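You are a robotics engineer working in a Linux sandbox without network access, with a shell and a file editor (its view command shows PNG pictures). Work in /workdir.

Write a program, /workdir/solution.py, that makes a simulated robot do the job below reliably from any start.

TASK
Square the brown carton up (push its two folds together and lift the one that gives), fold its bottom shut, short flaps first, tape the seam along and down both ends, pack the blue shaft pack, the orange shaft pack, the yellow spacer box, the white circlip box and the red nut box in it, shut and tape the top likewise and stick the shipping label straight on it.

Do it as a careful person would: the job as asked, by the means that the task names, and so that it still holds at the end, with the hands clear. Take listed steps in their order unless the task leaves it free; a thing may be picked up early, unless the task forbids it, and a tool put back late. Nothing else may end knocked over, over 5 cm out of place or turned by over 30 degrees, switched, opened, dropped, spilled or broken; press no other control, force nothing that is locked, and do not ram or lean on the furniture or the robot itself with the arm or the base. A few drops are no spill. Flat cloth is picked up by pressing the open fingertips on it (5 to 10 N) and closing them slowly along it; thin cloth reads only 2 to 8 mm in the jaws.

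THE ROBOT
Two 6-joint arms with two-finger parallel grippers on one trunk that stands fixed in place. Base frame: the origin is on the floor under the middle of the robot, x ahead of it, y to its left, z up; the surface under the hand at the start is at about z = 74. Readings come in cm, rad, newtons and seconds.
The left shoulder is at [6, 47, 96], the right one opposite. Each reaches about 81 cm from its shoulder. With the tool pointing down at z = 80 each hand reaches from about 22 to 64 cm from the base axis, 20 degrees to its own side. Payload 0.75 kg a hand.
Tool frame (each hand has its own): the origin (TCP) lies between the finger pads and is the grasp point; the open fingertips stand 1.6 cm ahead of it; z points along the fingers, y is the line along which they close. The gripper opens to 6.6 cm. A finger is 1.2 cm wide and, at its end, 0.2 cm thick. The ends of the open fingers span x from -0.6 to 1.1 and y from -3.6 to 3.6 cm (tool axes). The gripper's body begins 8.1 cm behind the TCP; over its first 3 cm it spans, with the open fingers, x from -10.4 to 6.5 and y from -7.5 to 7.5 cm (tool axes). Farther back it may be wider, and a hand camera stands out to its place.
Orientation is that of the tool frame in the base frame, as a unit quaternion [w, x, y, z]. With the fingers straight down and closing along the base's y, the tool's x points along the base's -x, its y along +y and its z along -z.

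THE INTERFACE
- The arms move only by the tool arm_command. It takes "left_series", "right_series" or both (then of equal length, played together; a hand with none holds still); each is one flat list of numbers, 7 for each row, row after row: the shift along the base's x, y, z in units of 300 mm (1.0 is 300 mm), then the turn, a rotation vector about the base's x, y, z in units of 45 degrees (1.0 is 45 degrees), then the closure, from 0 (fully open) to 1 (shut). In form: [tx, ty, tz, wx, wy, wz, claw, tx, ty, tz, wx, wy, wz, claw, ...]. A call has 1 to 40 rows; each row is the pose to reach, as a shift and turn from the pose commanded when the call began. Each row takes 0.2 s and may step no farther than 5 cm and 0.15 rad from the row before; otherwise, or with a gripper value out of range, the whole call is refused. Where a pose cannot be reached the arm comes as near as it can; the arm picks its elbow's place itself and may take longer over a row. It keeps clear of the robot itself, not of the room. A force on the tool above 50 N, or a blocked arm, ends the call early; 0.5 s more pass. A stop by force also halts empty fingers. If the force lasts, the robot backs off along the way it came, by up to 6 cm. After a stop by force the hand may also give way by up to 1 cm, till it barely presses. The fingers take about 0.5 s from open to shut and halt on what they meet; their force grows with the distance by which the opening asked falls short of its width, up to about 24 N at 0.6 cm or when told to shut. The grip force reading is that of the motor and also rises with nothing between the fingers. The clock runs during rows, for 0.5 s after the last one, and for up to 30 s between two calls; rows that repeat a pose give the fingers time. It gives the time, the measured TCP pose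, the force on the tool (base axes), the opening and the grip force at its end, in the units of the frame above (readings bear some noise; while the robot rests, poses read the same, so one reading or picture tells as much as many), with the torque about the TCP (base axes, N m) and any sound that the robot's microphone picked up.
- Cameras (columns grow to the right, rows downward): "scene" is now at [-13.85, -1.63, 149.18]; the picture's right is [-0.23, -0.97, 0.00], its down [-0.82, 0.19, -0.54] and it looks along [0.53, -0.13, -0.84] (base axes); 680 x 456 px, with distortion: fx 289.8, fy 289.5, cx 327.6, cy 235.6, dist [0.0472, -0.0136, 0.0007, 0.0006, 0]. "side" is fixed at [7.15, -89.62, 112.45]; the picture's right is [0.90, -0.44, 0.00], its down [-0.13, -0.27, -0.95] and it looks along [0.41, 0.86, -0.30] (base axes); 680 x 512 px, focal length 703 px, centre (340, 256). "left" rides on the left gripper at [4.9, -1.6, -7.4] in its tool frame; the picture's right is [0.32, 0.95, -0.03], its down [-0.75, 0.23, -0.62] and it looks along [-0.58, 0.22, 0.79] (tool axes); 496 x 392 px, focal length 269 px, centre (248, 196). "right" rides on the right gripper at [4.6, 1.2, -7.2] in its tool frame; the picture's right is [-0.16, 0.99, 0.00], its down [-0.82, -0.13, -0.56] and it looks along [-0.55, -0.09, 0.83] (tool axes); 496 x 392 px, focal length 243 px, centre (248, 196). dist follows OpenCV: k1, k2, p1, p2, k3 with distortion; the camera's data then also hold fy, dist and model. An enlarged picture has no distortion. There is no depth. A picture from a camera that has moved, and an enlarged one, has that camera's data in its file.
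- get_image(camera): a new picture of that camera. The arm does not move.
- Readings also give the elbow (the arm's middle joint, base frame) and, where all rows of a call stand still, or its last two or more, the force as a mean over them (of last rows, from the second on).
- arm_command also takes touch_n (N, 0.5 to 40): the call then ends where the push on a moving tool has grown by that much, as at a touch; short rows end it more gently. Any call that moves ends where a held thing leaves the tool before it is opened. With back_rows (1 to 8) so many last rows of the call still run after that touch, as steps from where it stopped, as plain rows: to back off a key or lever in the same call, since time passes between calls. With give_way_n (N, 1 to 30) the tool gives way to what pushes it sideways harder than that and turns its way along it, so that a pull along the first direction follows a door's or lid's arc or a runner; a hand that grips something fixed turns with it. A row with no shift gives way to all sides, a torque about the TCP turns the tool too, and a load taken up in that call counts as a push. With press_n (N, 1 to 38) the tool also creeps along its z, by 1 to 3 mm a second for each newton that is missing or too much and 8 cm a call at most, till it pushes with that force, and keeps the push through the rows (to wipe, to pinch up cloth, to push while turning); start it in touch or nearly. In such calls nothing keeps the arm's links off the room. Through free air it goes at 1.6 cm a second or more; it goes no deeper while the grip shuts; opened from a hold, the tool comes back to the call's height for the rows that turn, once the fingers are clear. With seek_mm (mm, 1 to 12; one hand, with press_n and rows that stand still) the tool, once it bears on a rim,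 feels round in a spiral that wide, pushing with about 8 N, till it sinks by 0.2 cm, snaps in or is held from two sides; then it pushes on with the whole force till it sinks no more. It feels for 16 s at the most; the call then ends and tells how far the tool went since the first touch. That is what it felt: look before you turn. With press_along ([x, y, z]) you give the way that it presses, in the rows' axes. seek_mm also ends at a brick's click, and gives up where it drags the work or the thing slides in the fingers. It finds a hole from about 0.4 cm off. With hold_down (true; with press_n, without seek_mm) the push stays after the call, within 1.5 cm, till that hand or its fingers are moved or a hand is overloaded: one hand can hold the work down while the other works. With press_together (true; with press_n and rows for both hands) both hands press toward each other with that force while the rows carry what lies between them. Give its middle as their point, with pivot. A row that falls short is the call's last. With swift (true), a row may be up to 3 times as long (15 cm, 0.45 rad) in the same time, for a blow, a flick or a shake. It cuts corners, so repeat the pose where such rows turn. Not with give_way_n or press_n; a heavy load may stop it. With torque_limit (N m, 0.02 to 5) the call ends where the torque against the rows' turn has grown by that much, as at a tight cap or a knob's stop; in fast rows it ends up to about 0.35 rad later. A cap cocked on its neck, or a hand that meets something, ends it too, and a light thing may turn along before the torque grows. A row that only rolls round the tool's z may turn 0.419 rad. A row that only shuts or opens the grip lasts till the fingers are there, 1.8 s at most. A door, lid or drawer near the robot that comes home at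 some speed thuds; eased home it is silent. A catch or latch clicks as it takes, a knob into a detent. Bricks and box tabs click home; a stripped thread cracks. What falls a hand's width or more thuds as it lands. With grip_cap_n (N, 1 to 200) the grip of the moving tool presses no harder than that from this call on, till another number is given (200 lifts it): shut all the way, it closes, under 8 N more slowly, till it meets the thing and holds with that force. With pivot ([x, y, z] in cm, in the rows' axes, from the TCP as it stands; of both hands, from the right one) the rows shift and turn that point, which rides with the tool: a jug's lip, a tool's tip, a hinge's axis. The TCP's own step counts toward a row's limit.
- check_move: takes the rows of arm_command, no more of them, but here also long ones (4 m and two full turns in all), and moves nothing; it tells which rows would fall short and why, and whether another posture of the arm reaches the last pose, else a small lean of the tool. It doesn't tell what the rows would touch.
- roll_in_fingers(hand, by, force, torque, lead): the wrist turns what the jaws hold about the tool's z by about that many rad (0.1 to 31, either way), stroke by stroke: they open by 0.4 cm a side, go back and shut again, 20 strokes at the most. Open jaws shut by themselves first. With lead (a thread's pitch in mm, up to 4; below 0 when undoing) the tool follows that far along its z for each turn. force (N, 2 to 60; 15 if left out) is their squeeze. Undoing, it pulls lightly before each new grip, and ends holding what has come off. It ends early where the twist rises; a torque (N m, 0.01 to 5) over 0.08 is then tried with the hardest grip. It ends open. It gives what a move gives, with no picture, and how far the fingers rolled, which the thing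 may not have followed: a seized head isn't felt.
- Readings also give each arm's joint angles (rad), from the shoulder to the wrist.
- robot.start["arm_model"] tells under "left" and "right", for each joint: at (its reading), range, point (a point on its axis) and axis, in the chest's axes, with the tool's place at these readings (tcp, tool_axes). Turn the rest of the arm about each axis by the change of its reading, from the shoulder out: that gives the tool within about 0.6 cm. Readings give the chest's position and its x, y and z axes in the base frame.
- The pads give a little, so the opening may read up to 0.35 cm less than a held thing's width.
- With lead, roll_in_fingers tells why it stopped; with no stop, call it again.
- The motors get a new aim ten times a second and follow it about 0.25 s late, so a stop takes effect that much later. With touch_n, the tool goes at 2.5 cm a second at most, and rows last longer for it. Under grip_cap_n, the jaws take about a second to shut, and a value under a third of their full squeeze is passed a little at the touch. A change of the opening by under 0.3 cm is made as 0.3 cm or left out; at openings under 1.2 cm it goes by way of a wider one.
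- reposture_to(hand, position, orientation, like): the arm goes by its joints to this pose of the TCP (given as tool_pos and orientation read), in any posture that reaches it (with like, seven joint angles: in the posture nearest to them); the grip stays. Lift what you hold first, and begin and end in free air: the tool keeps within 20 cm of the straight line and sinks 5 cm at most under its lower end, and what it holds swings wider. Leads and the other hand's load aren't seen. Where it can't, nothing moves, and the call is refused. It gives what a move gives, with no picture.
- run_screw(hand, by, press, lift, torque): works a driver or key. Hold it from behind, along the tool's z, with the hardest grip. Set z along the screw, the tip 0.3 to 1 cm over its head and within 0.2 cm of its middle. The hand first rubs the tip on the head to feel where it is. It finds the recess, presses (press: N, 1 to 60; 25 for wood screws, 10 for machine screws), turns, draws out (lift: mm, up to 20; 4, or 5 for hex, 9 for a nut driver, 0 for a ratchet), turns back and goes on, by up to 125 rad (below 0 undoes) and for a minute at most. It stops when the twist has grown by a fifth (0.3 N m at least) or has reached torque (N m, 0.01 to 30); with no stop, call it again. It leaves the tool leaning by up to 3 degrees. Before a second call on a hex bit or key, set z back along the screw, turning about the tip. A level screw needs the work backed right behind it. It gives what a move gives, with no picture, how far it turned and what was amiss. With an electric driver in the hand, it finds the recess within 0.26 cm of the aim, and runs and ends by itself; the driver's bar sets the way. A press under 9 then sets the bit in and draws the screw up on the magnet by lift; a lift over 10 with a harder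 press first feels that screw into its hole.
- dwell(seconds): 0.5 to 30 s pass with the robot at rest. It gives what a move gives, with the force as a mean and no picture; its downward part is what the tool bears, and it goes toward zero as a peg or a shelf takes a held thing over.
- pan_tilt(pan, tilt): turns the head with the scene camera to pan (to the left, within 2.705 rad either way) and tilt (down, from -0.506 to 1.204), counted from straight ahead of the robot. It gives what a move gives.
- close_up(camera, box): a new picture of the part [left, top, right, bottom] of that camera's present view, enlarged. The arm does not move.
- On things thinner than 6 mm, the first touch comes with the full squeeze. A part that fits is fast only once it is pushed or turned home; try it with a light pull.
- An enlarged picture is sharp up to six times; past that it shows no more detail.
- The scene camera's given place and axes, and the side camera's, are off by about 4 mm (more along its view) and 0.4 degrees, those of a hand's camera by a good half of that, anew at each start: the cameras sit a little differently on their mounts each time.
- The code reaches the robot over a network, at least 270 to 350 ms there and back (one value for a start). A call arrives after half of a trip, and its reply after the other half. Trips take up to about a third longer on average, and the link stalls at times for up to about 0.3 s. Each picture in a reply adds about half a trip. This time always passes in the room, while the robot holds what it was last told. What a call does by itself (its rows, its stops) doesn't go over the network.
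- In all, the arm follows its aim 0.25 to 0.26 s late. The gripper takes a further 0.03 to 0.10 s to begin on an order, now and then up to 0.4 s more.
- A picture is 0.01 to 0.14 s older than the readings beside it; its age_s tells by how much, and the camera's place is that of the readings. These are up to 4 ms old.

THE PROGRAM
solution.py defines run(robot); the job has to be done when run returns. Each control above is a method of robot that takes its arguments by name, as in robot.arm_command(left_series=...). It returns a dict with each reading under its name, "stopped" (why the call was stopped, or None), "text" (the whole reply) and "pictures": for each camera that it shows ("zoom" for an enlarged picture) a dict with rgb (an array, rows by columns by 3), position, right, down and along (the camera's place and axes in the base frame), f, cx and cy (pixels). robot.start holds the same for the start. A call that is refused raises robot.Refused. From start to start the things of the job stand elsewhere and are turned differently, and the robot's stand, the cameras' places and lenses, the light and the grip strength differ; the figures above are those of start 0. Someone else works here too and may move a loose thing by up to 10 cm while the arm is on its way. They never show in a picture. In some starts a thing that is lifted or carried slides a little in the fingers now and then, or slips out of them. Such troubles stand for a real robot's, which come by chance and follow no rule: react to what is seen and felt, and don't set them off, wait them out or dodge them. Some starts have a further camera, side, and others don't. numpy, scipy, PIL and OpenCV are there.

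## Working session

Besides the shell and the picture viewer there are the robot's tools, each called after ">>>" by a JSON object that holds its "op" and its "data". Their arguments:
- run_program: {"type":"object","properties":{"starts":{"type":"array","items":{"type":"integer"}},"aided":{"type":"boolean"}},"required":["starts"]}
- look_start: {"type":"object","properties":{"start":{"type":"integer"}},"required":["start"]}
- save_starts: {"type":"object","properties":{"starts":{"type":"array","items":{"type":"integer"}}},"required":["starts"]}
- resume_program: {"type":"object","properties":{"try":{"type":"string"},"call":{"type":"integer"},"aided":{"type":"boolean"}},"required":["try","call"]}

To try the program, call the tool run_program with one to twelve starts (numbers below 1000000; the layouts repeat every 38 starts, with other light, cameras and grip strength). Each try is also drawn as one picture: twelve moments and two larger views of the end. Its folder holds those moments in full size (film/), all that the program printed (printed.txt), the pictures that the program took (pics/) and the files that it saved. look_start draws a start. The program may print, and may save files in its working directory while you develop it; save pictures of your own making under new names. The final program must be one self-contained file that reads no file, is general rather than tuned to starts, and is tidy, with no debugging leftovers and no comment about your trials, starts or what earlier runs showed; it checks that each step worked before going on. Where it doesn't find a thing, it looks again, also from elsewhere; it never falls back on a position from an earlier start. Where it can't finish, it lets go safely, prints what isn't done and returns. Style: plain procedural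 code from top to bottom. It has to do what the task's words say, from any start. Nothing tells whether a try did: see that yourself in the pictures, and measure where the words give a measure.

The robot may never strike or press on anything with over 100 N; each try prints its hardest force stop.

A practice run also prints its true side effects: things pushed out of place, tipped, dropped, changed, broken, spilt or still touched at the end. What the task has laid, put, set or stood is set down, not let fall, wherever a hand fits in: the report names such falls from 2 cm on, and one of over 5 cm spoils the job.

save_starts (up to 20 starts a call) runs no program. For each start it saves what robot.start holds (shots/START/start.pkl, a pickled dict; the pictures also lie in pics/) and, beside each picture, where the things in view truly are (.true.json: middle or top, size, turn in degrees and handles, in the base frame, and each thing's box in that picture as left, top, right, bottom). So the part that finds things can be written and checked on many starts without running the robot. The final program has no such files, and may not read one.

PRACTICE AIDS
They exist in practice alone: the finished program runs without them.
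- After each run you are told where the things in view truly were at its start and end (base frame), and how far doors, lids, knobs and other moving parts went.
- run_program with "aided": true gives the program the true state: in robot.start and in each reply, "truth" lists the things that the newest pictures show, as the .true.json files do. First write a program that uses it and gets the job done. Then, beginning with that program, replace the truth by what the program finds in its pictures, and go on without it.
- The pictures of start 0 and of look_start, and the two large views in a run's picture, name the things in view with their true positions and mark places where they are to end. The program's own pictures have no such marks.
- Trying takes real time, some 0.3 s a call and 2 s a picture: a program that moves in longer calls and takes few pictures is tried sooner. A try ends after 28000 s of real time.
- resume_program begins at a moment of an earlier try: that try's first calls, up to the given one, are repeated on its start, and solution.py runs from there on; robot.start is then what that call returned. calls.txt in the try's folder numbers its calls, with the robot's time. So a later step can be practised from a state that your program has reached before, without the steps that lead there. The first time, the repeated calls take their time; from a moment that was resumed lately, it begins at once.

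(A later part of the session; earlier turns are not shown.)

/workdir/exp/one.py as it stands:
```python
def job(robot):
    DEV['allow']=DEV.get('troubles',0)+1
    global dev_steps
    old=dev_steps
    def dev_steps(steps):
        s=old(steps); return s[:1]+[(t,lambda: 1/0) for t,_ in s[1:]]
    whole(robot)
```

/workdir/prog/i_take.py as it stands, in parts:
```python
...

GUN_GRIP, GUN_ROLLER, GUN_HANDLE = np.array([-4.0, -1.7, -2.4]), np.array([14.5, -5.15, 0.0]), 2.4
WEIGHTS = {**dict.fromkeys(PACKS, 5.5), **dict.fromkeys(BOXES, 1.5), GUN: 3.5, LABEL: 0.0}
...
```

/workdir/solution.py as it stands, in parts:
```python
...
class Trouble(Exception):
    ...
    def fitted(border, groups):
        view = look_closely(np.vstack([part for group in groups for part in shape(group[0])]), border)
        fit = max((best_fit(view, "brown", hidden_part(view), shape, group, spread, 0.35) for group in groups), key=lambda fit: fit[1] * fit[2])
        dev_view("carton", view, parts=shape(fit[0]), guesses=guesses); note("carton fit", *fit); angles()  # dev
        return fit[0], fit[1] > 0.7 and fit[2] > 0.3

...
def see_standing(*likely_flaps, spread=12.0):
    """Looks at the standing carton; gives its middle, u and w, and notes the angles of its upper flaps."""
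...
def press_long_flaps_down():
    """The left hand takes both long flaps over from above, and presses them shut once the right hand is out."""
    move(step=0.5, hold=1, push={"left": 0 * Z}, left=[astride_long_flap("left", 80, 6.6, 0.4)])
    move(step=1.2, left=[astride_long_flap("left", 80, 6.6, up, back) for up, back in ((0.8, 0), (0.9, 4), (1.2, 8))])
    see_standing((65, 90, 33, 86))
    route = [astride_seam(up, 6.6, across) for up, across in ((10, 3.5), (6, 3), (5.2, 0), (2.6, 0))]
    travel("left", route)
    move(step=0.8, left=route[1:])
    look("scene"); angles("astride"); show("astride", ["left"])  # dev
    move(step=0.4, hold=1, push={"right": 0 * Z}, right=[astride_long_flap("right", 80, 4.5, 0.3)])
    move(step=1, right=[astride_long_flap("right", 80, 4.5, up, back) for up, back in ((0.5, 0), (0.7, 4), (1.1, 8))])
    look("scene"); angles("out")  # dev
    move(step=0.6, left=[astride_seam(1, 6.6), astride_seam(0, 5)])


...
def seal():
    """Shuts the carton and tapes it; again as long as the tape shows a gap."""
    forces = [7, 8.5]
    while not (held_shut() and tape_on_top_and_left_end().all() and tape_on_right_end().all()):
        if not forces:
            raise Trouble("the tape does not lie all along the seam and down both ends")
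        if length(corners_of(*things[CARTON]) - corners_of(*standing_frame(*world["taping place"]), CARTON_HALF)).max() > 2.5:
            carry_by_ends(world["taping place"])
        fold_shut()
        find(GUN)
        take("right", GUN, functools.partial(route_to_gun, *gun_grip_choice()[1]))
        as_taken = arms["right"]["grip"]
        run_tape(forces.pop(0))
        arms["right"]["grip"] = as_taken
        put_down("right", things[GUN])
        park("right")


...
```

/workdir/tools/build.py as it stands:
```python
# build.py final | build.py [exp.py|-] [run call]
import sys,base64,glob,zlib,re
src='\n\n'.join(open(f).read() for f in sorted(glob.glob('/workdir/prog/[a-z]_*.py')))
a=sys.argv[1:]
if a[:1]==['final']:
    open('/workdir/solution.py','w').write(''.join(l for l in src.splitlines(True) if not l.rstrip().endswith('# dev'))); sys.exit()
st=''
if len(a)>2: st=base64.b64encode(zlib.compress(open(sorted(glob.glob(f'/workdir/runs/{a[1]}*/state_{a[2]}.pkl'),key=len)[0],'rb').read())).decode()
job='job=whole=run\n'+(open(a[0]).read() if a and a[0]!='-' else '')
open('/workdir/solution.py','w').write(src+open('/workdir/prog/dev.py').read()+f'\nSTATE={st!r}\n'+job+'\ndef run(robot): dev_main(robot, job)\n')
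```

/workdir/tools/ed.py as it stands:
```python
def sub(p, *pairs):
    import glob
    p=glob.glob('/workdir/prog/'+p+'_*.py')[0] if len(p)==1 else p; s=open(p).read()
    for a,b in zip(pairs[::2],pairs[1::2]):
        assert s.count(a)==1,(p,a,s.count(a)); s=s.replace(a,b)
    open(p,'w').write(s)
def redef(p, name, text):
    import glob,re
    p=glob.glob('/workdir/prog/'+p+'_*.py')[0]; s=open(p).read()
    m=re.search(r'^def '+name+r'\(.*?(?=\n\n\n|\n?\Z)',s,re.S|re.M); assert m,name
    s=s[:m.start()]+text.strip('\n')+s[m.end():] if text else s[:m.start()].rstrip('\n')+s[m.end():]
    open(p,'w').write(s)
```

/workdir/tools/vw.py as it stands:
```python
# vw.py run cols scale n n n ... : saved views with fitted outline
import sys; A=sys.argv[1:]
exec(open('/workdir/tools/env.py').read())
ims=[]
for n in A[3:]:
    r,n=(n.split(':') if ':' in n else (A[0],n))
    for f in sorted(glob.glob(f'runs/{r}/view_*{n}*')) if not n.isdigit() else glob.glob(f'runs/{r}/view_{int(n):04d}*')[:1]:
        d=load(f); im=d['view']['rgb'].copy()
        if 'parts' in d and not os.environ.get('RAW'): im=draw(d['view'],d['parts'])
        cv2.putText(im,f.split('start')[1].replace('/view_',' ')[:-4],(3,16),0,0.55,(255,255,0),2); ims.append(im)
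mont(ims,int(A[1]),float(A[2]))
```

```bash
cd /workdir && grep -E " on |rolled t|seen|in hand|tape \[|TROUB|CRASH|!|grip red" runs/092_*/log.txt | sed 's/ carton .*\]//' | cut -c1-130
```

```text
261 ! (stopped in row 11 (left hand): the held thing left the tool; the commanded pose is now the measured one)
284 grip red tape gun r p [ 31.69 -47.74  74.72] dp [ 0.17  0.33 -0.03] dR [ 0.3 -0.3  0.8] F [-5.3 -1.3  8.4] w 2.27
290 in hand red tape gun [ 0.13 -0.11  0.06 -0.97  8.49  1.84] 0.91 0.64 (off [ 0.16 -0.28  0.29])
292 in hand red tape gun [ 0.09  0.02 -0.05 -0.56 -0.7  -1.89] 0.93 0.59 (off [ 0.27 -0.18  0.21])
293 seen true [17.59  0.02  0.63] model [17.21 -0.29  0.86] sent [17.23 -0.22  1.31] w 2.17 0 
297 on 0.55 true [14.72  0.12 -0.41] model [14.7   0.01 -0.25] sent [15.26 -0.   -0.11] w 2.2 0 
299 on 0.55 true [14.8  -0.05 -1.56] model [14.7  -0.25 -0.66] sent [15.25 -0.   -0.1 ] w 2.27 0 
301 on -0.05 true [14.87 -0.2  -1.4 ] model [14.7  -0.21 -0.28] sent [14.65  0.    0.55] w 2.27 0 
302 ! (heard: rip)
303 on 0.07 true [14.77 -0.37  1.81] model [14.7  -0.21  2.56] sent [14.77 -0.    2.92] w 2.27 1 
305 rolled true [14.81 -0.5   4.1 ] model [14.73 -0.24  4.88] sent [14.7 -0.   5.4] w 2.27 1 
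307 in hand red tape gun [ 0.64 -0.05  0.26 -6.25 -2.7   0.15] 0.93 0.65 (off [ 0.13 -0.28  0.15])
308 seen true [12.68 -1.45  6.81] model [12.43 -1.64  6.74] sent [12.39 -1.49  6.93] w 2.2 1 
311 on 0.42 true [11.38 -0.17  6.31] model [11.54 -0.37  6.15] sent [11.38 -0.    6.58] w 2.17 1 
313 on 0.59 true [10.85 -0.02  6.31] model [11.51 -0.43  6.15] sent [11.13 -0.    6.76] w 2.17 1 
314 ! (heard: snap, rip)
315 on 0.28 true [10.98 -0.2   6.26] model [11.75 -0.25  6.15] sent [11.58 -0.    6.43] w 2.17 2 snap
316 ! (heard: rip, rip, rip)
317 rolled true [-0.83 -0.45  6.31] model [ 0.18 -0.21  6.05] sent [-0.    0.    6.15] w 2.17 5 snap
324 in hand red tape gun [ 0.44  0.14 -0.05  3.26  2.82 -2.04] 0.93 0.54 (off [0.23 0.03 0.04])
325 seen true [-0.29  0.85  7.11] model [-0.28  1.03  6.83] sent [-0.21  1.19  6.92] w 2.17 5 snap
328 ! (heard: rip)
329 on 0.23 true [ 0.25 -0.1   6.24] model [0.23 0.11 6.15] sent [ 0.19 -0.    6.38] w 2.17 6 snap
330 ! (heard: rip, rip, rip, rip)
331 on 0.05 true [-7.46 -0.17  6.19] model [-7.56  0.14  6.15] sent [-8.   0.   6.2] w 2.17 10 snap
332 ! (heard: rip, rip)
333 rolled true [-11.92  -0.     6.19] model [-12.99   0.21   6.05] sent [-13.3    0.     6.15] w 2.17 12 snap
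335 in hand red tape gun [ 0.19 -0.02  0.02  1.54  0.14 -0.21] 0.97 0.48 (off [ 0.11 -0.18 -0.08])
336 seen true [-15.53  -0.47   4.03] model [-15.73  -0.26   3.72] sent [-15.76   0.12   4.36] w 2.17 12 snap
338 ! (heard: rip)
339 on 0.35 true [-14.87  -1.42   3.69] model [-14.7   -0.39   3.55] sent [-15.05  -0.     4.02] w 2.2 13 snap
341 on 0.47 true [-15.45  -4.46   1.86] model [-14.7   -0.27   1.49] sent [-15.18  -0.     1.64] w 2.24 13 snap
343 on 0.18 true [-15.48  -4.56   1.96] model [-14.7   -0.13   1.55] sent [-14.88  -0.     1.99] w 2.27 13 snap
345 rolled true [-15.49  -4.56  -0.13] model [-14.59  -0.14  -0.18] sent [-14.7  -0.   -0. ] w 2.27 13 snap
346 ! (heard: snap)
348 in hand red tape gun [ 0.03 -0.05  0.5   9.82 -8.59  4.31] 0.98 0.34 (off [ 0.07 -0.33  0.03])
349 seen true [-19.2   -3.38   1.78] model [-19.78  -3.     1.35] sent [-19.58  -2.86   1.68] w 2.06 13 snapsnap
362 tape [1.03 1.9  1.89 1.94 1.94 1.97 1.99 2.01 2.04 2.05 1.  ]
373 grip red tape gun r p [ 31.8  -48.17  74.66] dp [ 0.03  0.28 -0.08] dR [0.2 0.1 0.8] F [-4.3  0.   4.6] w 2.27
379 in hand red tape gun [ 0.03 -0.11  0.02 -0.64  8.76  2.16] 0.92 0.64 (off [ 0.11 -0.28  0.17])
381 in hand red tape gun [ 0.17  0.02 -0.06 -0.69 -0.99 -2.31] 0.93 0.59 (off [ 0.29 -0.14  0.2 ])
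382 seen true [17.6  -0.27  0.83] model [17.23 -0.52  1.02] sent [17.13 -0.31  1.4 ] w 2.17 0 
386 on 0.56 true [14.74  0.02 -0.03] model [14.7   0.15 -0.01] sent [15.27 -0.   -0.12] w 2.2 0 
388 on 0.52 true [14.76 -0.13 -0.8 ] model [14.7  -0.11  0.01] sent [15.23 -0.   -0.08] w 2.24 0 
390 on 0.03 true [14.76 -0.09 -0.52] model [14.7  -0.09  0.15] sent [14.73 -0.    0.46] w 2.24 0 
392 on 0.17 true [14.73 -0.81  1.41] model [14.7  -0.25  2.1 ] sent [14.86 -0.    2.81] w 2.27 0 
394 rolled true [14.64 -1.1   4.13] model [14.55 -0.25  4.82] sent [14.7  0.   5.4] w 2.27 0 
396 in hand red tape gun [ 0.64 -0.09  0.3  -7.71 -4.24 -0.56] 0.93 0.65 (off [ 0.19 -0.28  0.11])
397 seen true [12.72 -2.3   6.93] model [12.37 -2.36  6.85] sent [12.29 -2.11  7.1 ] w 2.2 0 
400 on 0.56 true [11.35 -0.19  6.29] model [11.46 -0.24  6.15] sent [11.17 -0.    6.72] w 2.17 0 
401 ! (heard: rip)
402 on 0.58 true [10.8  -0.46  6.37] model [11.6  -0.43  6.15] sent [11.15 -0.    6.75] w 2.17 1 
404 on 0.22 true [10.74 -0.79  6.3 ] model [11.86 -0.32  6.15] sent [11.67 -0.    6.38] w 2.17 1 
405 ! (heard: rip, rip, rip)
406 rolled true [-0.95 -0.83  6.38] model [ 0.36 -0.24  6.  ] sent [0.   0.   6.15] w 2.17 4 
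413 in hand red tape gun [ 0.5   0.12  0.07  5.01  4.3  -1.88] 0.93 0.54 (off [ 0.18 -0.08  0.01])
414 seen true [-0.11  1.57  7.1 ] model [-0.16  1.69  6.91] sent [-0.23  1.68  6.82] w 2.17 4 
417 ! (heard: rip)
418 on 0.36 true [ 0.16 -0.11  6.26] model [0.22 0.08 6.15] sent [ 0.03 -0.    6.5 ] w 2.17 5 
420 on -0.04 true [ 0.26 -0.28  6.28] model [0.21 0.15 6.15] sent [ 0.55 -0.    6.11] w 2.17 5 
421 ! (heard: rip, rip, rip, rip)
422 on 0.10 true [-7.29 -0.33  6.16] model [-7.51 -0.02  6.15] sent [-7.99 -0.    6.25] w 2.17 9 
423 ! (heard: rip, rip)
424 rolled true [-11.29  -0.4    6.19] model [-12.92  -0.01   5.85] sent [-13.3   -0.     6.15] w 2.17 11 
426 in hand red tape gun [ 0.17 -0.1   0.23  2.95  0.53 -0.84] 1.00 0.49 (off [-0.05 -0.06  0.09])
427 seen true [-15.71  -0.21   3.8 ] model [-15.97  -0.06   3.69] sent [-16.03   0.13   4.12] w 2.17 11 
429 ! (heard: rip)
430 on 0.50 true [-15.37  -3.87   3.63] model [-14.7   -0.35   3.32] sent [-15.22  -0.     3.88] w 2.27 12 
432 on 0.36 true [-15.32  -3.88   4.24] model [-14.7   -0.2    3.81] sent [-15.06  -0.     4.03] w 2.34 12 
434 on 0.24 true [-15.44  -4.05   4.22] model [-14.7   -0.08   3.93] sent [-14.94  -0.     4.15] w 2.38 12 
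436 on 0.35 true [-15.36  -4.45   2.15] model [-14.7   -0.18   1.67] sent [-15.05   0.     1.81] w 2.45 12 
438 rolled true [-15.45  -4.43   0.15] model [-14.38  -0.02  -0.05] sent [-14.7  -0.    0. ] w 2.48 12 
439 ! (heard: snap)
441 in hand red tape gun [ 0.22  0.04  0.24  6.25 -7.8   8.33] 0.99 0.38 (off [ 0.15 -0.25  0.  ])
442 seen true [-17.92  -2.78   2.45] model [-18.32  -2.71   2.02] sent [-18.06  -2.61   2.37] w 1.96 12 snap
455 tape [1.04 1.89 1.9  1.94 1.96 1.99 1.98 2.02 2.04 2.   0.99]
455 TROUBLE the tape does not lie all along the seam and down both ends (seal:1793)
467 tape [1.04 1.9  1.9  1.94 1.95 1.99 1.98 2.   2.05 1.99 1.  ]
478 grip red tape gun r p [ 31.8  -48.8   74.65] dp [ 0.2   0.23 -0.09] dR [ 0.3 -0.3  0.6] F [-2.5 -0.1  5.3] w 2.24
484 in hand red tape gun [ 0.58 -0.06 -0.44  0.87 11.18  1.18] 0.94 0.63 (off [ 0.18 -0.2   0.2 ])
486 in hand red tape gun [-0.07  0.01 -0.13 -0.12 -1.01 -2.4 ] 0.89 0.63 (off [ 0.21 -0.18  0.23])
487 seen true [17.71  0.01  0.8 ] model [17.35 -0.36  1.21] sent [17.27 -0.21  1.6 ] w 2.17 0 
491 on 0.48 true [14.85  0.21 -0.4 ] model [14.7  -0.03 -0.14] sent [15.18  0.   -0.02] w 2.17 0 
493 on 0.29 true [14.82  0.03 -1.09] model [14.7  -0.15 -0.32] sent [14.99 -0.    0.18] w 2.24 0 
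494 ! (heard: rip)
495 on 0.18 true [14.85  0.07  1.17] model [14.7  -0.21  2.2 ] sent [14.88 -0.    2.79] w 2.27 1 
496 ! (heard: rip)
497 rolled true [14.76  0.23  3.73] model [14.58 -0.08  5.02] sent [14.7 -0.   5.4] w 2.31 2 
499 in hand red tape gun [ 0.66 -0.03  0.08 -0.86  0.34 -1.57] 0.94 0.62 (off [ 0.12 -0.2   0.12])
500 seen true [11.83 -0.21  6.87] model [11.68 -0.29  6.76] sent [11.56 -0.02  7.08] w 2.2 2 
502 ! (heard: rip)
503 on 0.18 true [11.67  0.06  6.27] model [11.74  0.08  6.15] sent [11.73  0.    6.33] w 2.17 3 
504 ! (heard: rip, rip, rip)
505 rolled true [ 0.08 -0.2   6.24] model [ 0.43 -0.04  5.85] sent [0.   0.   6.15] w 2.17 6 
512 in hand red tape gun [ 0.03  0.14 -0.01  0.29 -0.09 -1.12] 0.91 0.62 (off [ 0.18 -0.18  0.12])
513 seen true [ 0.35 -0.02  7.35] model [ 0.17 -0.19  7.19] sent [0.26 0.   7.29] w 2.17 6 
517 on 0.12 true [ 0.45 -0.02  6.24] model [ 0.27 -0.18  6.15] sent [ 0.35 -0.    6.27] w 2.17 6 
518 ! (heard: rip, rip, rip, rip)
519 on -0.01 true [-7.44 -0.09  6.19] model [-7.54  0.11  6.15] sent [-8.   -0.    6.14] w 2.17 10 
520 ! (heard: rip, rip)
521 rolled true [-12.78   0.07   6.21] model [-13.03   0.13   6.16] sent [-13.3   -0.     6.15] w 2.17 12 
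523 in hand red tape gun [-0.02 -0.03  0.07  0.21 -0.25  0.19] 0.99 0.32 (off [-0.01 -0.15  0.03])
524 seen true [-15.7   -0.18   4.67] model [-15.95  -0.26   4.51] sent [-15.79  -0.14   4.63] w 2.17 12 
527 on 0.32 true [-14.71  -0.17   4.09] model [-14.7   -0.18   4.11] sent [-15.03  -0.     4.09] w 2.2 12 
529 on 0.79 true [-14.77  -0.26   1.07] model [-14.7   -0.31   1.18] sent [-15.51  -0.     1.37] w 2.31 12 
530 ! (heard: rip)
531 on 0.61 true [-14.85  -1.46   1.66] model [-14.7   -0.33   1.72] sent [-15.32  -0.     1.6 ] w 2.38 13 
533 on 0.15 true [-15.1   -1.42   1.78] model [-14.7    0.     1.92] sent [-14.85  -0.     2.06] w 2.42 13 
534 ! (heard: rip)
535 rolled true [-14.83  -1.64  -0.38] model [-14.62  -0.29  -0.33] sent [-14.7  -0.    0. ] w 2.42 14 
536 ! (heard: snap)
538 in hand red tape gun [-0.19 -0.13  0.39  4.69 -2.3   0.74] 1.00 0.29 (off [-0.19 -0.23  0.27])
539 seen true [-19.82  -1.24   0.87] model [-20.44  -1.34   0.81] sent [-20.2   -0.9    1.16] w 2.31 14 snap
552 tape [1.91 1.9  1.9  1.95 1.95 1.99 1.97 2.01 2.05 2.24 2.18]
555 tape [2.   2.03]
555 CRASH ZeroDivisionError division by zero (job:2450 run:2338 <lambda>:2449)
```

```bash
cd /workdir && sed -i 's/np.array(\[-4.0, -1.7, -2.4\])/np.array([-3.3, -1.7, -1.4])/' prog/i_take.py; python3 tools/build.py exp/one.py 088_start12 246; sed -i 's/forces = \[7, 8.5\]/forces = [7]/; s/DEV.get(.troubles.,0)+1/DEV.get("troubles",0)/' solution.py; cat > tools/t.sh <<'EOF'
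#!/bin/bash
# t.sh RUN : taping log
cd /workdir; for R in $(ls -d runs/$1* | sort -V); do echo "== $R"; grep -E "[0-9] on |rolled t|in hand red t|tape \[|TROUB|CRASH|stopped|grip red t" $R/log.txt | sed -E 's/ carton \[.*\]//; s/ model .*\] w/ w/; s/ +/ /g; s/red tape gun//; s/\(off.*//' | cut -c1-130; done
EOF
chmod +x tools/t.sh
```

```text
(no output)
```

>>> {"op": "resume_program", "data": {"try": "088_start12", "call": 246, "aided": true}}

```text
start 12: the program ran to its end; ended at 569 s after 22 calls; force stops 0; side effects: ct carton right bottom is still touched; ct carton front bottom is still touched; picture: runs/093_start12/film.png
truly, at the start (base frame, cm): brown carton middle [41.9, -8.7, 74.7], turned -103.0 degrees; blue shaft pack middle [56.8, -33.9, 75.7], turned 77.0 degrees; brown carton inside top [37.5, -7.7, 82.9], turned -103.0 degrees; orange shaft pack middle [61.0, -3.9, 75.7], turned 74.0 degrees; yellow spacer box middle [48.1, 18.1, 76.2], turned -107.0 degrees; white circlip box middle [31.9, 14.9, 76.2], turned -102.0 degrees; red nut box middle [39.8, 29.0, 76.2], turned -145.0 degrees; shipping label middle [58.9, 21.2, 81.9], turned -103.0 degrees; brown carton back wall middle [38.2, -24.3, 75.7], turned to 178.0 degrees (shut 90.0, open 0.0); brown carton back bottom flap middle [29.3, -22.2, 75.7], turned to 0.0 degrees (shut 90.0, open 0.0); brown carton back top flap middle [47.1, -26.4, 75.7], turned to 0.0 degrees (shut 90.0, open 0.0); brown carton front bottom flap middle [33.0, -6.6, 74.7], turned to 0.0 degrees (shut 90.0, open 0.0); brown carton left wall middle [43.1, -3.4, 75.4], turned to 2.0 degrees (shut 90.0, open 0.0); brown carton front top flap middle [50.8, -10.8, 74.7], turned to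 0.0 degrees (shut 90.0, open 0.0); brown carton left bottom flap middle [34.6, -1.4, 75.4], turned to 0.0 degrees (shut 90.0, open 0.0); brown carton left top flap middle [51.7, -5.4, 75.4], turned to 0.0 degrees (shut 90.0, open 0.0)
truly, at the end (base frame, cm): brown carton middle [30.6, -19.6, 87.7], turned -52.0 degrees; blue shaft pack middle [56.8, -33.9, 75.7], turned 77.0 degrees; brown carton inside top [37.0, -14.5, 92.2], turned -52.0 degrees; orange shaft pack middle [61.0, -3.9, 75.7], turned 74.0 degrees; yellow spacer box middle [43.8, 20.3, 76.2], turned 1.0 degrees; white circlip box middle [48.2, 33.2, 76.2], turned 121.0 degrees; red nut box middle [39.8, 29.0, 76.2], turned -145.0 degrees; shipping label middle [58.9, 21.2, 81.9], turned -103.0 degrees; brown carton right bottom flap middle [43.1, -22.1, 92.1], turned to 93.4 degrees (shut 90.0, open 0.0); brown carton right wall middle [45.6, -25.3, 87.7], turned to 89.1 degrees (shut 90.0, open 0.0); brown carton left bottom flap middle [31.1, -7.1, 92.5], turned to 88.9 degrees (shut 90.0, open 0.0); brown carton front bottom flap middle [33.6, -17.2, 94.0], turned to 72.1 degrees (shut 90.0, open 0.0); brown carton left wall middle [28.6, -3.8, 87.7], turned to 89.1 degrees (shut 90.0, open 0.0); brown carton back bottom flap middle [41.6, -11.2, 95.9], turned to 38.7 degrees (shut 90.0, open 0.0); brown carton back wall middle [43.6, -9.6, 87.7], turned to 90.9 degrees (shut 90.0, open 0.0); brown carton right top flap middle [45.6, -25.3, 79.0], turned to -0.0 degrees (shut 90.0, open 0.0)
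truly, parts that move: brown carton back wall turns from 90 (shut) to 0 (open) degrees: 178 at the start, 90.5 to 178 on the way, 90.9 at the end; brown carton back bottom flap turns from 90 (shut) to 0 (open) degrees: 0 at the start, 0 to 71.2 on the way, 38.7 at the end; brown carton back top flap turns from 90 (shut) to 0 (open) degrees: 0 at the start, 0 to 0 on the way, 0 at the end; brown carton front bottom flap turns from 90 (shut) to 0 (open) degrees: 0 at the start, 0 to 72.1 on the way, 72.1 at the end; brown carton left wall turns from 90 (shut) to 0 (open) degrees: 2 at the start, 2 to 89.5 on the way, 89.1 at the end; brown carton front top flap turns from 90 (shut) to 0 (open) degrees: 0 at the start, 0 to 0 on the way, 0 at the end; brown carton left bottom flap turns from 90 (shut) to 0 (open) degrees: 0 at the start, -1 to 105.1 on the way, 88.9 at the end; brown carton left top flap turns from 90 (shut) to 0 (open) degrees: 0 at the start, 0 to 0 on the way, 0 at the end
```

```bash
cd /workdir && tools/t.sh 093
```

```text
== runs/093_start12
261 ! (stopped in row 11 (left hand): the held thing left the tool; the commanded pose is now the measured one)
268 TROUBLE the carton is not as expected (seal:1796 fold_shut:1533 press_long_flaps_down:1513 see_standing:1360 fit_carton:1145)
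268 CRASH Trouble the carton is not as expected (job:2450 run:2342 dev_trouble:2435 run:2338 seal:1796 fold_shut:1533 press_long_f
```

```bash
cd /workdir && cat prog/f_square.py | sed -n 1,224p; tail -8 runs/093_start12/log.txt | cut -c1-200; grep -h "^268 " runs/091_start12/log.txt runs/092_start12/log.txt | cut -c1-200; python3 tools/vw.py 093_start12 2 1 265 267 268
```

```text
# ------------------------------------------------------------------ squaring the carton

END, FLANK = HALF_LENGTH + BOARD / 2, HALF_WIDTH + BOARD / 2   # from the carton's middle to its walls
CARTON_HALF = np.array([HALF_LENGTH + BOARD, HALF_WIDTH + BOARD, HINGE_HEIGHTS[0] + BOARD / 2])
AT_WORK = (CARTON, *HANDS)                                     # what hands that work on the carton may come near
PAST_UPRIGHT = 101.0                                           # from this corner angle on, a push from above leans the carton over
ROOMY_FOLD = np.array([41.0, 8.0, 0.0])                        # with its left fold here, the flat carton suits both arms


def fit_carton(blocks, guesses, spread):
    """Fits blocks(numbers) to a new picture of the carton, and searches for it if need be. The numbers begin with x, y and yaw."""
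    def shape(numbers):
        return as_parts(blocks(numbers))

    def fitted(border, groups):
        view = look_closely(np.vstack([part for group in groups for part in shape(group[0])]), border)
        fit = max((best_fit(view, "brown", hidden_part(view), shape, group, spread, 0.35) for group in groups), key=lambda fit: fit[1] * fit[2])
        dev_view("carton", view, parts=shape(fit[0]), guesses=guesses); note("carton fit", *fit); angles()  # dev
        return fit[0], fit[1] > 0.7 and fit[2] > 0.3

    numbers, sure = fitted(5, [[guess] for guess in guesses])
    if not sure:
        steps = (0, 3.5, -3.5, 7, -7, 10.5, -10.5)
        shifts = np.pad(list(itertools.product(steps, steps, (0, 15, -15))), ((0, 0), (0, len(spread) - 3)))
        numbers, sure = fitted(5, [[fitted(15, [guess + shifts for guess in guesses])[0]]])
    if not sure:
        raise Trouble("the carton is not as expected")
    solids[CARTON] = blocks(numbers)
    return numbers


def lying_frame(x, y, yaw, corner_angle, tilt=0.0):
    """Middle and axes of the carton while it lies on a long wall with its left fold at x, y."""
    axes = turn(Z, yaw) @ turn(Y, -tilt) @ turn(X, 90)
    return [x, y, world["table"] + MAT + BOARD] + axes @ (HALF_LENGTH * X + HALF_WIDTH * heading(corner_angle)), axes


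def see_lying(fold, u, likely_angles, tilts=(0,)):
    """Gives the lying carton's left fold, its u and the angle at that fold."""
    x, y, yaw, angle, _ = fit_carton(lambda n: carton_blocks(*lying_frame(*n), OPEN, OPEN, n[3]),
                                     [np.array([*fold[:2], yaw_of(u), angle, tilt]) for tilt in tilts for angle in likely_angles],
                                     [2, 2, 8, 15, 0.3 + max(tilts)])
    things[CARTON], world["corner angle"] = (*lying_frame(x, y, yaw, angle), CARTON_HALF), angle
    return np.array([x, y, fold[2]]), heading(yaw), angle


def behind_left_fold(fold, u, up, slant, swivel):
    """The pose in which the left fingertips stand on the mat as a stop for the left fold."""
    toward = turn(Z, swivel) @ u
    return fold - 0.7 * u + (up - 0.5) * Z, tool(lean(toward, slant), x=-Z), 0


def leaving_left_fold(fold, u):
    return [behind_left_fold(fold - way * u, u, up, PAST_UPRIGHT - 44, 0) for way, up in ((2, 1.3), (3.5, 3), (6, 9))]


def right_fold(fold, u, angle):
    c, s = cos_sin(angle)
    return fold + 2 * (HALF_LENGTH + HALF_WIDTH * c) * u + 2 * HALF_WIDTH * s * Z


def against_right_fold(fold, u, angle, up, slant):
    """The pose in which both right fingertips push on the right fold."""
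    rise = cos_sin(angle)[1]
    return right_fold(fold, u, angle) + (0.1 + 0.5 * rise) * u + (up - 0.5 * rise) * Z, tool(lean(-u, slant), x=u), 3.3


def astride_right_fold(fold, u, angle, up=0.0, swivel=50.0):
    """The pose with one right fingertip on the upper wall and the other behind the right wall."""
    fingers = turn(Z, -swivel) @ turn(u, -18) @ tool(lean(-u, 33), x=u)
    behind = right_fold(fold, u, angle) + np.interp(angle, [78, 90, 135], [0.4, 0.7, 2.4]) * u + (up - 1.5) * Z
    return behind + FULL_OPENING / 2 * fingers[:, 1], fingers, FULL_OPENING


def raising_routes(fold, u, angle, slide, left_slant, swivel, right_slant):
    """{hand: poses} that open the carton to just past upright. Meanwhile it slides to the right, so that the left hand has room to lean back."""
    routes = {hand: [] for hand in HANDS}
    for t in np.linspace(0, 1, 14):
        rising, share = angle + t * (PAST_UPRIGHT - angle), min(1.5 * t, 1)
        place, up = fold + share * slide * u, np.interp(t, [0, 0.15, 1], [0, 0.7, 1.3])
        routes["left"].append(behind_left_fold(place - 0.4 * t * u, u, up, max(left_slant, rising - 44), (1 - share) * swivel))
        routes["right"].append(against_right_fold(place, u, rising, -0.15, right_slant) if rising < 54 else
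                               astride_right_fold(place, u, rising, np.interp(rising, [80, 95], [0.7, 0]), np.interp(rising, [58, 78], [0, 50])))
    return routes


def squaring_plan(fold, u, angle):
    """The least room that the hands will have, and (slide, left slant, left swivel, right slant)."""
    turns = sorted(itertools.product((20, 16, 25, 30, 36), (0, 20, -20, 40)), key=lambda pair: abs(pair[0] - 20) + abs(pair[1]) / 2)
    ignore = (*AT_WORK, "table")
    left_room, turned = most_room("left", [(max(slant, angle - 44), swivel) for slant, swivel in turns], lambda *turned: [
        behind_left_fold(fold + way * u, u, up, *turned) for way, up in ((-2, 6), (-1, 0), (1, 0))], ignore)
    right_room, (slant,) = most_room("right", [(33,), (29,), (38,), (25,)], lambda slant: [
        against_right_fold(fold + 1.5 * u, u, angle, up, slant) for up in (6, 0)], ignore)
    swept = np.array([fold + way * u + up * Z + side * np.cross(Z, u) for side in range(-13, 14, 2)
                      for way, up in [(-out, out) for out in range(12)] + [(way, 0) for way in range(16, 29, 2)]])
    rooms = {}
    for slide in range(0, 13, 2):
        routes, place = raising_routes(fold, u, angle, slide, *turned, slant), fold + slide * u
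        routes["left"] += leaving_left_fold(place, u)
        routes["right"] += [astride_right_fold(place, u, *row) for row in ((135,), (84, 5))]
        rooms[slide] = min(gap_to(swept + slide * u, all_but(CARTON)).min(), *(room_along(hand, routes[hand][3:], ignore) for hand in HANDS))
        if rooms[slide] > 1.5:
            break
    slide = max(rooms, key=rooms.get)
    note("roomiest", left_room, turned, right_room, slant, rooms[slide], slide)  # dev
    return min(left_room, right_room, rooms[slide]), (slide, *turned, slant)


def dragging_route(hand, places, slant, way, side, roll):
    """Poses that set a hand's pads on the flat carton, take it through the places (left fold, axes) and leave it."""
    fold, axes = places[0]
    away = unit((fold + axes @ [way, side, 0] - shoulder(hand)) * FLAT) @ axes
    fingers = tool(lean(away, slant), x=-away) @ turn(Z, roll)
    return [in_frame(place, [way, side, up], fingers, 4.0) for place, up in [(places[0], 7), *((place, 0.6) for place in places), (places[-1], 7)]]


def drag_to_roomier_place(fold, u, angle, room):
    """Slides the carton under the pads of both hands to where it is easier to open. Tells whether there was such a place."""
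    rim = np.array([[way, side, 0] for way in np.linspace(0, 43, 23) for side in np.linspace(-13, 13, 14)])
    needed = min(gap_to(fold + rim @ turn(Z, yaw_of(u)).T, all_but(CARTON)).min() - 0.2, 1.0)
    for share, shift in itertools.product((0.3, 0.5, 0.7, 1.0), (0 * X, -3 * X, 3 * X, -5 * Y, 5 * Y)):
        places = [(fold + t * (share * (ROOMY_FOLD - fold) * FLAT + shift), turn(Z, yaw_of(u) - t * share * (90 + yaw_of(u))))
                  for t in np.linspace(0, 1, 7)]
        if (min(gap_to(place + rim @ axes.T, all_but(CARTON)).min() for place, axes in places) >= needed
                and squaring_plan(places[-1][0], places[-1][1][:, 0], angle)[0] > max(room + 0.5, 0.3)):
            break
    else:
        return False
    spots = {"left": itertools.product((17, 22, 30), (3,), (-5, -10, 0, 5), (0, 40, -40)),
             "right": itertools.product((17,), (26, 21, 33), (0, 5, 9), (0, 40, -40))}
    routes = {hand: dragging_route(hand, places, *roomiest(hand, spots[hand], functools.partial(dragging_route, hand, places), (*AT_WORK, "table")))
              for hand in HANDS}
    for hand in HANDS:
        travel(hand, routes[hand])
    if length(see_lying(fold, u, [angle])[0] - fold) < 1:
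        along(routes, 1, 2, step=0.8)
        exert(left=-6 * Z, right=-6 * Z)
        along(routes, 2, -1, step=1, swing=3)
        exert(left=0 * Z, right=0 * Z)
        along(routes, -1, None)
        things[CARTON] = (*lying_frame(*places[-1][0][:2], yaw_of(places[-1][1][:, 0]), angle), CARTON_HALF)
    return True


def take_folds(fold, u, angle, plan, height, force):
    """Brings the hands to the folds. Of a flat carton, they push these together and lift the right one.

    Gives the corner angle that the carton has then, or None if it has been moved or did not give.
    It gives only if the right fingertips push close to the crease; height is how far above it they aim.
    """
    first = {hand: poses[0] for hand, poses in raising_routes(fold, u, angle, *plan).items()}

    def at(hand, back, up=0.0):
        return first[hand][0] - SIDE[hand] * back * u + (up + height * (hand == "right")) * Z, *first[hand][1:]

    def lifted(more):
        return {"left": [first["left"]], "right": [against_right_fold(fold, u, angle + more, height - 0.15, plan[-1])]}

    for hand, poses in raising_routes(fold, u, angle, *plan).items():
        travel(hand, [at(hand, 1.3, 6)] + poses)
    with_both(at, [(1.3, 2)])
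    if length(see_lying(fold, u, [angle])[0] - fold) < 0.6:
        move(step=0.6, left=[at("left", back) for back in (0.5, 0, 0)], right=[at("right", back) for back in (1.4, 0.9, -0.1)])
        if angle > 12:
            return angle
        note("touch", height, pose_now("left")[0][2] - fold[2], pose_now("right")[0][2] - fold[2] - 0.56)  # dev
        exert(left=force * u, right=-force * u)
        note("push", force, pose_now("left")[0][2] - fold[2], pose_now("right")[0][2] - fold[2] - 0.56, [(pose_now(hand)[0] - pose_sent(hand)[0]) @ u * SIDE[hand] for hand in HANDS])  # dev
        if sum((pose_now(hand)[0] - pose_sent(hand)[0]) @ u * SIDE[hand] for hand in HANDS) < 1.8:
            move(step=0.5, **lifted(14))
            if see_lying(fold, u, angle + np.array([14, 0, 7, 22]), (0, 5))[2] > angle + 7:
                move(step=1, push={"left": 4 * u, "right": -4 * u}, **lifted(22))
                return angle + 22
        move(step=0.5, push=dict.fromkeys(HANDS, 0 * u), **lifted(3))
    with_both(at, [(1.3, 1), (1.3, 6)])
    return None


def raise_fold(fold, u, angle, plan):
    """Opens the carton between the hands until the right hand alone can hold it. Gives its left fold, u and corner angle."""
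    routes = raising_routes(fold, u, angle, *plan)
    along(routes, 1, 9, step=1, push={"left": u, "right": -u})
    along(routes, 9, None, step=0.6, push={"right": -8 * Z - 2 * u})
    show("forked")  # dev
    place = fold + plan[0] * u
    held = see_lying(place, u, (PAST_UPRIGHT, 70, 40), (0, 3))[2] > 93
    if not held:
        move(step=1, push={"right": 0 * Z}, right=[shifted("right", 6 * Z + u)])
    move(step=1, push={"left": 0 * u}, left=leaving_left_fold(place, u))
    park("left")
    return see_lying(place, u, (PAST_UPRIGHT, 115, 70, 40))


def lean_over(fold, u, angle, seconds):
    """The right hand, astride the right fold, leans the carton to the left as far as it goes until the creases have set."""
    move(step=0.8, push={"right": -4 * Z}, right=[astride_right_fold(fold, u, leaning) for leaning in np.linspace(angle + 4, 135, 8)])
    ask("dwell", seconds=seconds)
    look("scene"); angles("over"); show("over", ["right"])  # dev
    move(step=0.8, push={"right": 0 * Z}, right=[astride_right_fold(fold, u, leaning) for leaning in np.linspace(130, 90, 9)])
    move(step=1, right=[astride_right_fold(fold, u, 84, up) for up in (1, 5)])


def square_up():
    """Opens the flat carton, and folds it on past upright until it stays square."""
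    tries = list(zip((0, -0.15, 0.15, -0.3, 0.3) * 2, [15] * 5 + [22] * 5))
    for _ in range(len(tries)):
        (middle, axes, _), angle = things[CARTON], world["corner angle"]
        fold = (middle - (HALF_LENGTH + HALF_WIDTH * cos_sin(angle)[0]) * axes[:, 0]) * FLAT + (world["table"] + MAT + BOARD) * Z
        fold, u, angle = see_lying(fold, axes[:, 0], (angle, 90, 2, 22, 45, 70, 110))
        if angle > 86:
            return
        room, plan = squaring_plan(fold, u, angle)
        if room > 0.1 or angle > 30 or not drag_to_roomier_place(fold, u, angle, room):
            if room < -1:
                raise Trouble("the hands have no room at the carton's folds")
            height, force = tries.pop(0)
            opened = take_folds(fold, u, angle, plan, height - 0.5 * (12 < angle < 54), force)
            if opened:
                fold, u, held = raise_fold(fold, u, opened, plan)
                if held > 90:
                    lean_over(fold, u, held, 4 if angle < 65 else min(3 * (90 - angle), 30))
        free_hands()
    raise Trouble("the carton does not stay square")
267 carton fit [ 37.13 -14.74 -52.55  88.32  69.37  91.44  28.1   86.  ] 0.69 0.60
267  carton (30.60 -19.60 87.70) -52.00 90  {backB:38.7 frontB:72.1 rightB:93.4}
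268 carton fit [ 37.13 -14.75 -52.47  88.47  70.38  93.99  28.42  86.  ] 0.70 0.61
268  carton (30.60 -19.60 87.70) -52.00 90  {backB:38.7 frontB:72.1 rightB:93.4}
268 TROUBLE the carton is not as expected (seal:1796 fold_shut:1533 press_long_flaps_down:1513 see_standing:1360 fit_carton:1145)
268 CKPT trouble t 565.80 cpu 5.31
268 CRASH Trouble the carton is not as expected (job:2450 run:2342 dev_trouble:2435 run:2338 seal:1796 fold_shut:1533 press_long_flaps_down:1513 see_standing:1360 fit_carton:1145)
268 CKPT end t 565.80 cpu 5.31
```

View /workdir/v/a.png

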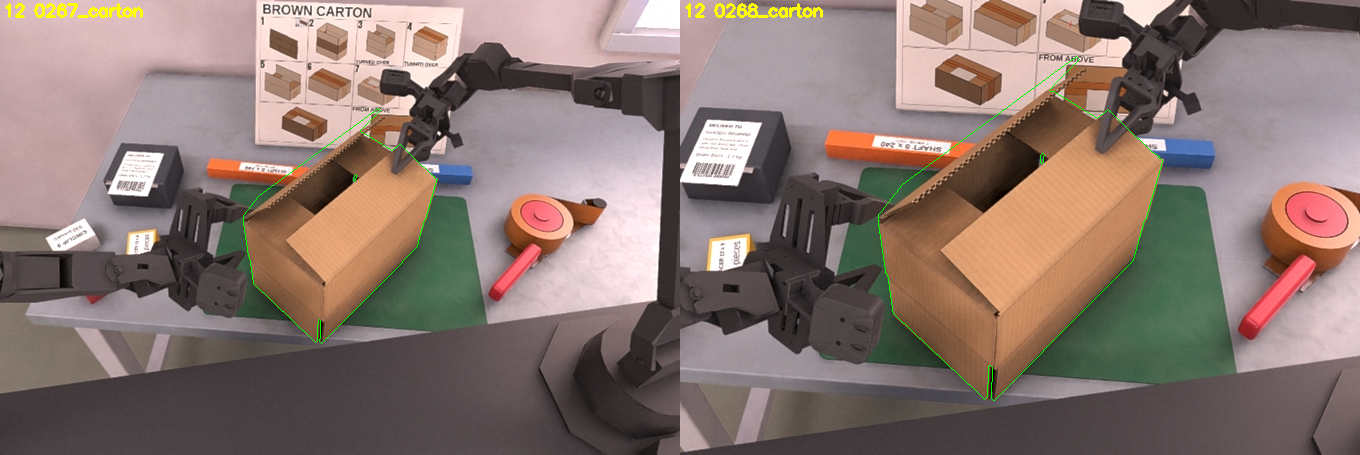

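```bash
cd /workdir && cat > /tmp/e.py <<'EOF'
exec(open('/workdir/tools/ed.py').read())
sub('f','''        return fit[0], fit[1] > 0.7 and fit[2] > 0.3

    numbers, sure = fitted(5, [[guess] for guess in guesses])
    if not sure:''','''        return fit[0], fit[1] * (fit[2] > 0.3)

    numbers, agreement = fitted(5, [[guess] for guess in guesses])
    if agreement < 0.7:''','''        numbers, sure = fitted(5, [[fitted(15, [guess + shifts for guess in guesses])[0]]])
    if not sure:''','''        numbers, agreement = fitted(5, [[fitted(15, [guess + shifts for guess in guesses])[0]], [numbers]])
    if agreement < 0.57:''')
sub('h','see_standing((65, 90, 33, 86))','see_standing((68, 90, 40, 88), (65, 90, 30, 86))')
EOF
python3 /tmp/e.py; python3 tools/build.py exp/one.py 088_start12 246; sed -i 's/forces = \[7, 8.5\]/forces = [7]/; s/DEV.get(.troubles.,0)+1/DEV.get("troubles",0)/' solution.py
```

```text
(no output)
```

>>> {"op": "resume_program", "data": {"try": "088_start12", "call": 246, "aided": true}}

```text
start 12: the program ran to its end; ended at 758 s after 112 calls; force stops 0; side effects: none; picture: runs/094_start12/film.png
truly, at the start (base frame, cm): brown carton middle [41.9, -8.7, 74.7], turned -103.0 degrees; blue shaft pack middle [56.8, -33.9, 75.7], turned 77.0 degrees; brown carton inside top [37.5, -7.7, 82.9], turned -103.0 degrees; orange shaft pack middle [61.0, -3.9, 75.7], turned 74.0 degrees; yellow spacer box middle [48.1, 18.1, 76.2], turned -107.0 degrees; white circlip box middle [31.9, 14.9, 76.2], turned -102.0 degrees; red nut box middle [39.8, 29.0, 76.2], turned -145.0 degrees; shipping label middle [58.9, 21.2, 81.9], turned -103.0 degrees; brown carton back wall middle [38.2, -24.3, 75.7], turned to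 178.0 degrees (shut 90.0, open 0.0); brown carton back bottom flap middle [29.3, -22.2, 75.7], turned to 0.0 degrees (shut 90.0, open 0.0); brown carton back top flap middle [47.1, -26.4, 75.7], turned to 0.0 degrees (shut 90.0, open 0.0); brown carton front bottom flap middle [33.0, -6.6, 74.7], turned to 0.0 degrees (shut 90.0, open 0.0); brown carton left wall middle [43.1, -3.4, 75.4], turned to 2.0 degrees (shut 90.0, open 0.0); brown carton front top flap middle [50.8, -10.8, 74.7], turned to 0.0 degrees (shut 90.0, open 0.0); brown carton left bottom flap middle [34.6, -1.4, 75.4], turned to 0.0 degrees (shut 90.0, open 0.0); brown carton left top flap middle [51.7, -5.4, 75.4], turned to 0.0 degrees (shut 90.0, open 0.0)
truly, at the end (base frame, cm): brown carton middle [30.5, -19.9, 87.7], turned -50.0 degrees; blue shaft pack middle [56.8, -33.9, 75.7], turned 77.0 degrees; brown carton inside top [36.8, -14.6, 92.2], turned -50.0 degrees; orange shaft pack middle [61.0, -3.9, 75.7], turned 74.0 degrees; yellow spacer box middle [43.8, 20.3, 76.2], turned 1.0 degrees; white circlip box middle [48.2, 33.2, 76.2], turned 121.0 degrees; red nut box middle [39.8, 29.0, 76.2], turned -145.0 degrees; shipping label middle [58.9, 21.2, 81.9], turned -103.0 degrees; red tape gun middle [36.0, -50.6, 77.2], turned -56.0 degrees; brown carton right bottom flap middle [43.3, -22.1, 92.4], turned to 89.9 degrees (shut 90.0, open 0.0); brown carton right wall middle [45.8, -25.3, 87.7], turned to 88.0 degrees (shut 90.0, open 0.0)
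truly, parts that move: brown carton back wall turns from 90 (shut) to 0 (open) degrees: 178 at the start, 90.5 to 178 on the way, 92 at the end; brown carton back bottom flap turns from 90 (shut) to 0 (open) degrees: 0 at the start, 0 to 90.3 on the way, 90.2 at the end; brown carton back top flap turns from 90 (shut) to 0 (open) degrees: 0 at the start, -0.3 to 0 on the way, -0.3 at the end; brown carton front bottom flap turns from 90 (shut) to 0 (open) degrees: 0 at the start, 0 to 90.3 on the way, 90.2 at the end; brown carton left wall turns from 90 (shut) to 0 (open) degrees: 2 at the start, 2 to 89.5 on the way, 88 at the end; brown carton front top flap turns from 90 (shut) to 0 (open) degrees: 0 at the start, 0 to 1.9 on the way, 1.8 at the end; brown carton left bottom flap turns from 90 (shut) to 0 (open) degrees: 0 at the start, -1 to 104.4 on the way, 89.9 at the end; brown carton left top flap turns from 90 (shut) to 0 (open) degrees: 0 at the start, 0 to 0 on the way, 0 at the end
```

```bash
cd /workdir && tools/t.sh 094
```

```text
== runs/094_start12
281 grip  r p [ 32.21 -48.48 75.59] dp [ 0.23 0.2 -0.15] dR [ 0.2 -0.1 0.7] F [-3. -0.6 3.8] w 2.2
287 in hand  [ 0.01 -0.11 0.03 0.86 13.76 0.53] 0.94 0.69 
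289 in hand  [ 0.15 0.02 -0.02 -0.06 -0.76 -1.66] 0.94 0.64 
294 on 0.47 true [14.73 0.3 -0.05] w 2.2 1 
296 on 0.21 true [14.71 -0.04 -0.17] w 2.2 1 
298 on 0.06 true [14.72 0.15 2.19] w 2.2 2 
300 rolled true [14.75 0.18 4.81] w 2.2 3 
302 in hand  [ 0.42 -0.05 0.02 -0.18 0.6 -0.63] 0.95 0.68 
306 on 0.19 true [11.57 -0.1 6.35] w 2.2 4 
308 rolled true [ 0.05 -0.19 6.2 ] w 2.2 7 
315 in hand  [ 0.05 0.14 -0.06 -0.25 -0.34 -2.07] 0.96 0.65 
320 on 0.12 true [ 0.36 -0.18 6.24] w 2.2 7 
322 on 0.03 true [-7.53 0.42 6.2 ] w 2.2 10 
324 rolled true [-12.23 0.02 6.19] w 2.2 12 
326 in hand  [ 0.05 0.01 -0.03 -0.03 0.21 1.24] 1.00 0.26 
330 on 0.36 true [-14.74 0.18 4.17] w 2.2 12 
332 on 0.42 true [-14.89 -0.1 3.86] w 2.27 12 
334 on 0.38 true [-14.8 -0.21 3.86] w 2.31 12 
336 on 0.11 true [-14.68 -0.26 1.93] w 2.34 13 
338 rolled true [-14.79 -0.72 -0.61] w 2.34 14 
341 in hand  [-0.15 -0.09 0.2 1.6 0.89 -0.92] 1.00 0.24 
355 tape [1.89 1.89 1.91 1.94 1.95 1.99 1.99 2. 2.07 2.25 2.2 ]
358 tape [1.99 2.04]
358 CRASH ZeroDivisionError division by zero (job:2450 run:2338 <lambda>:2449)
```

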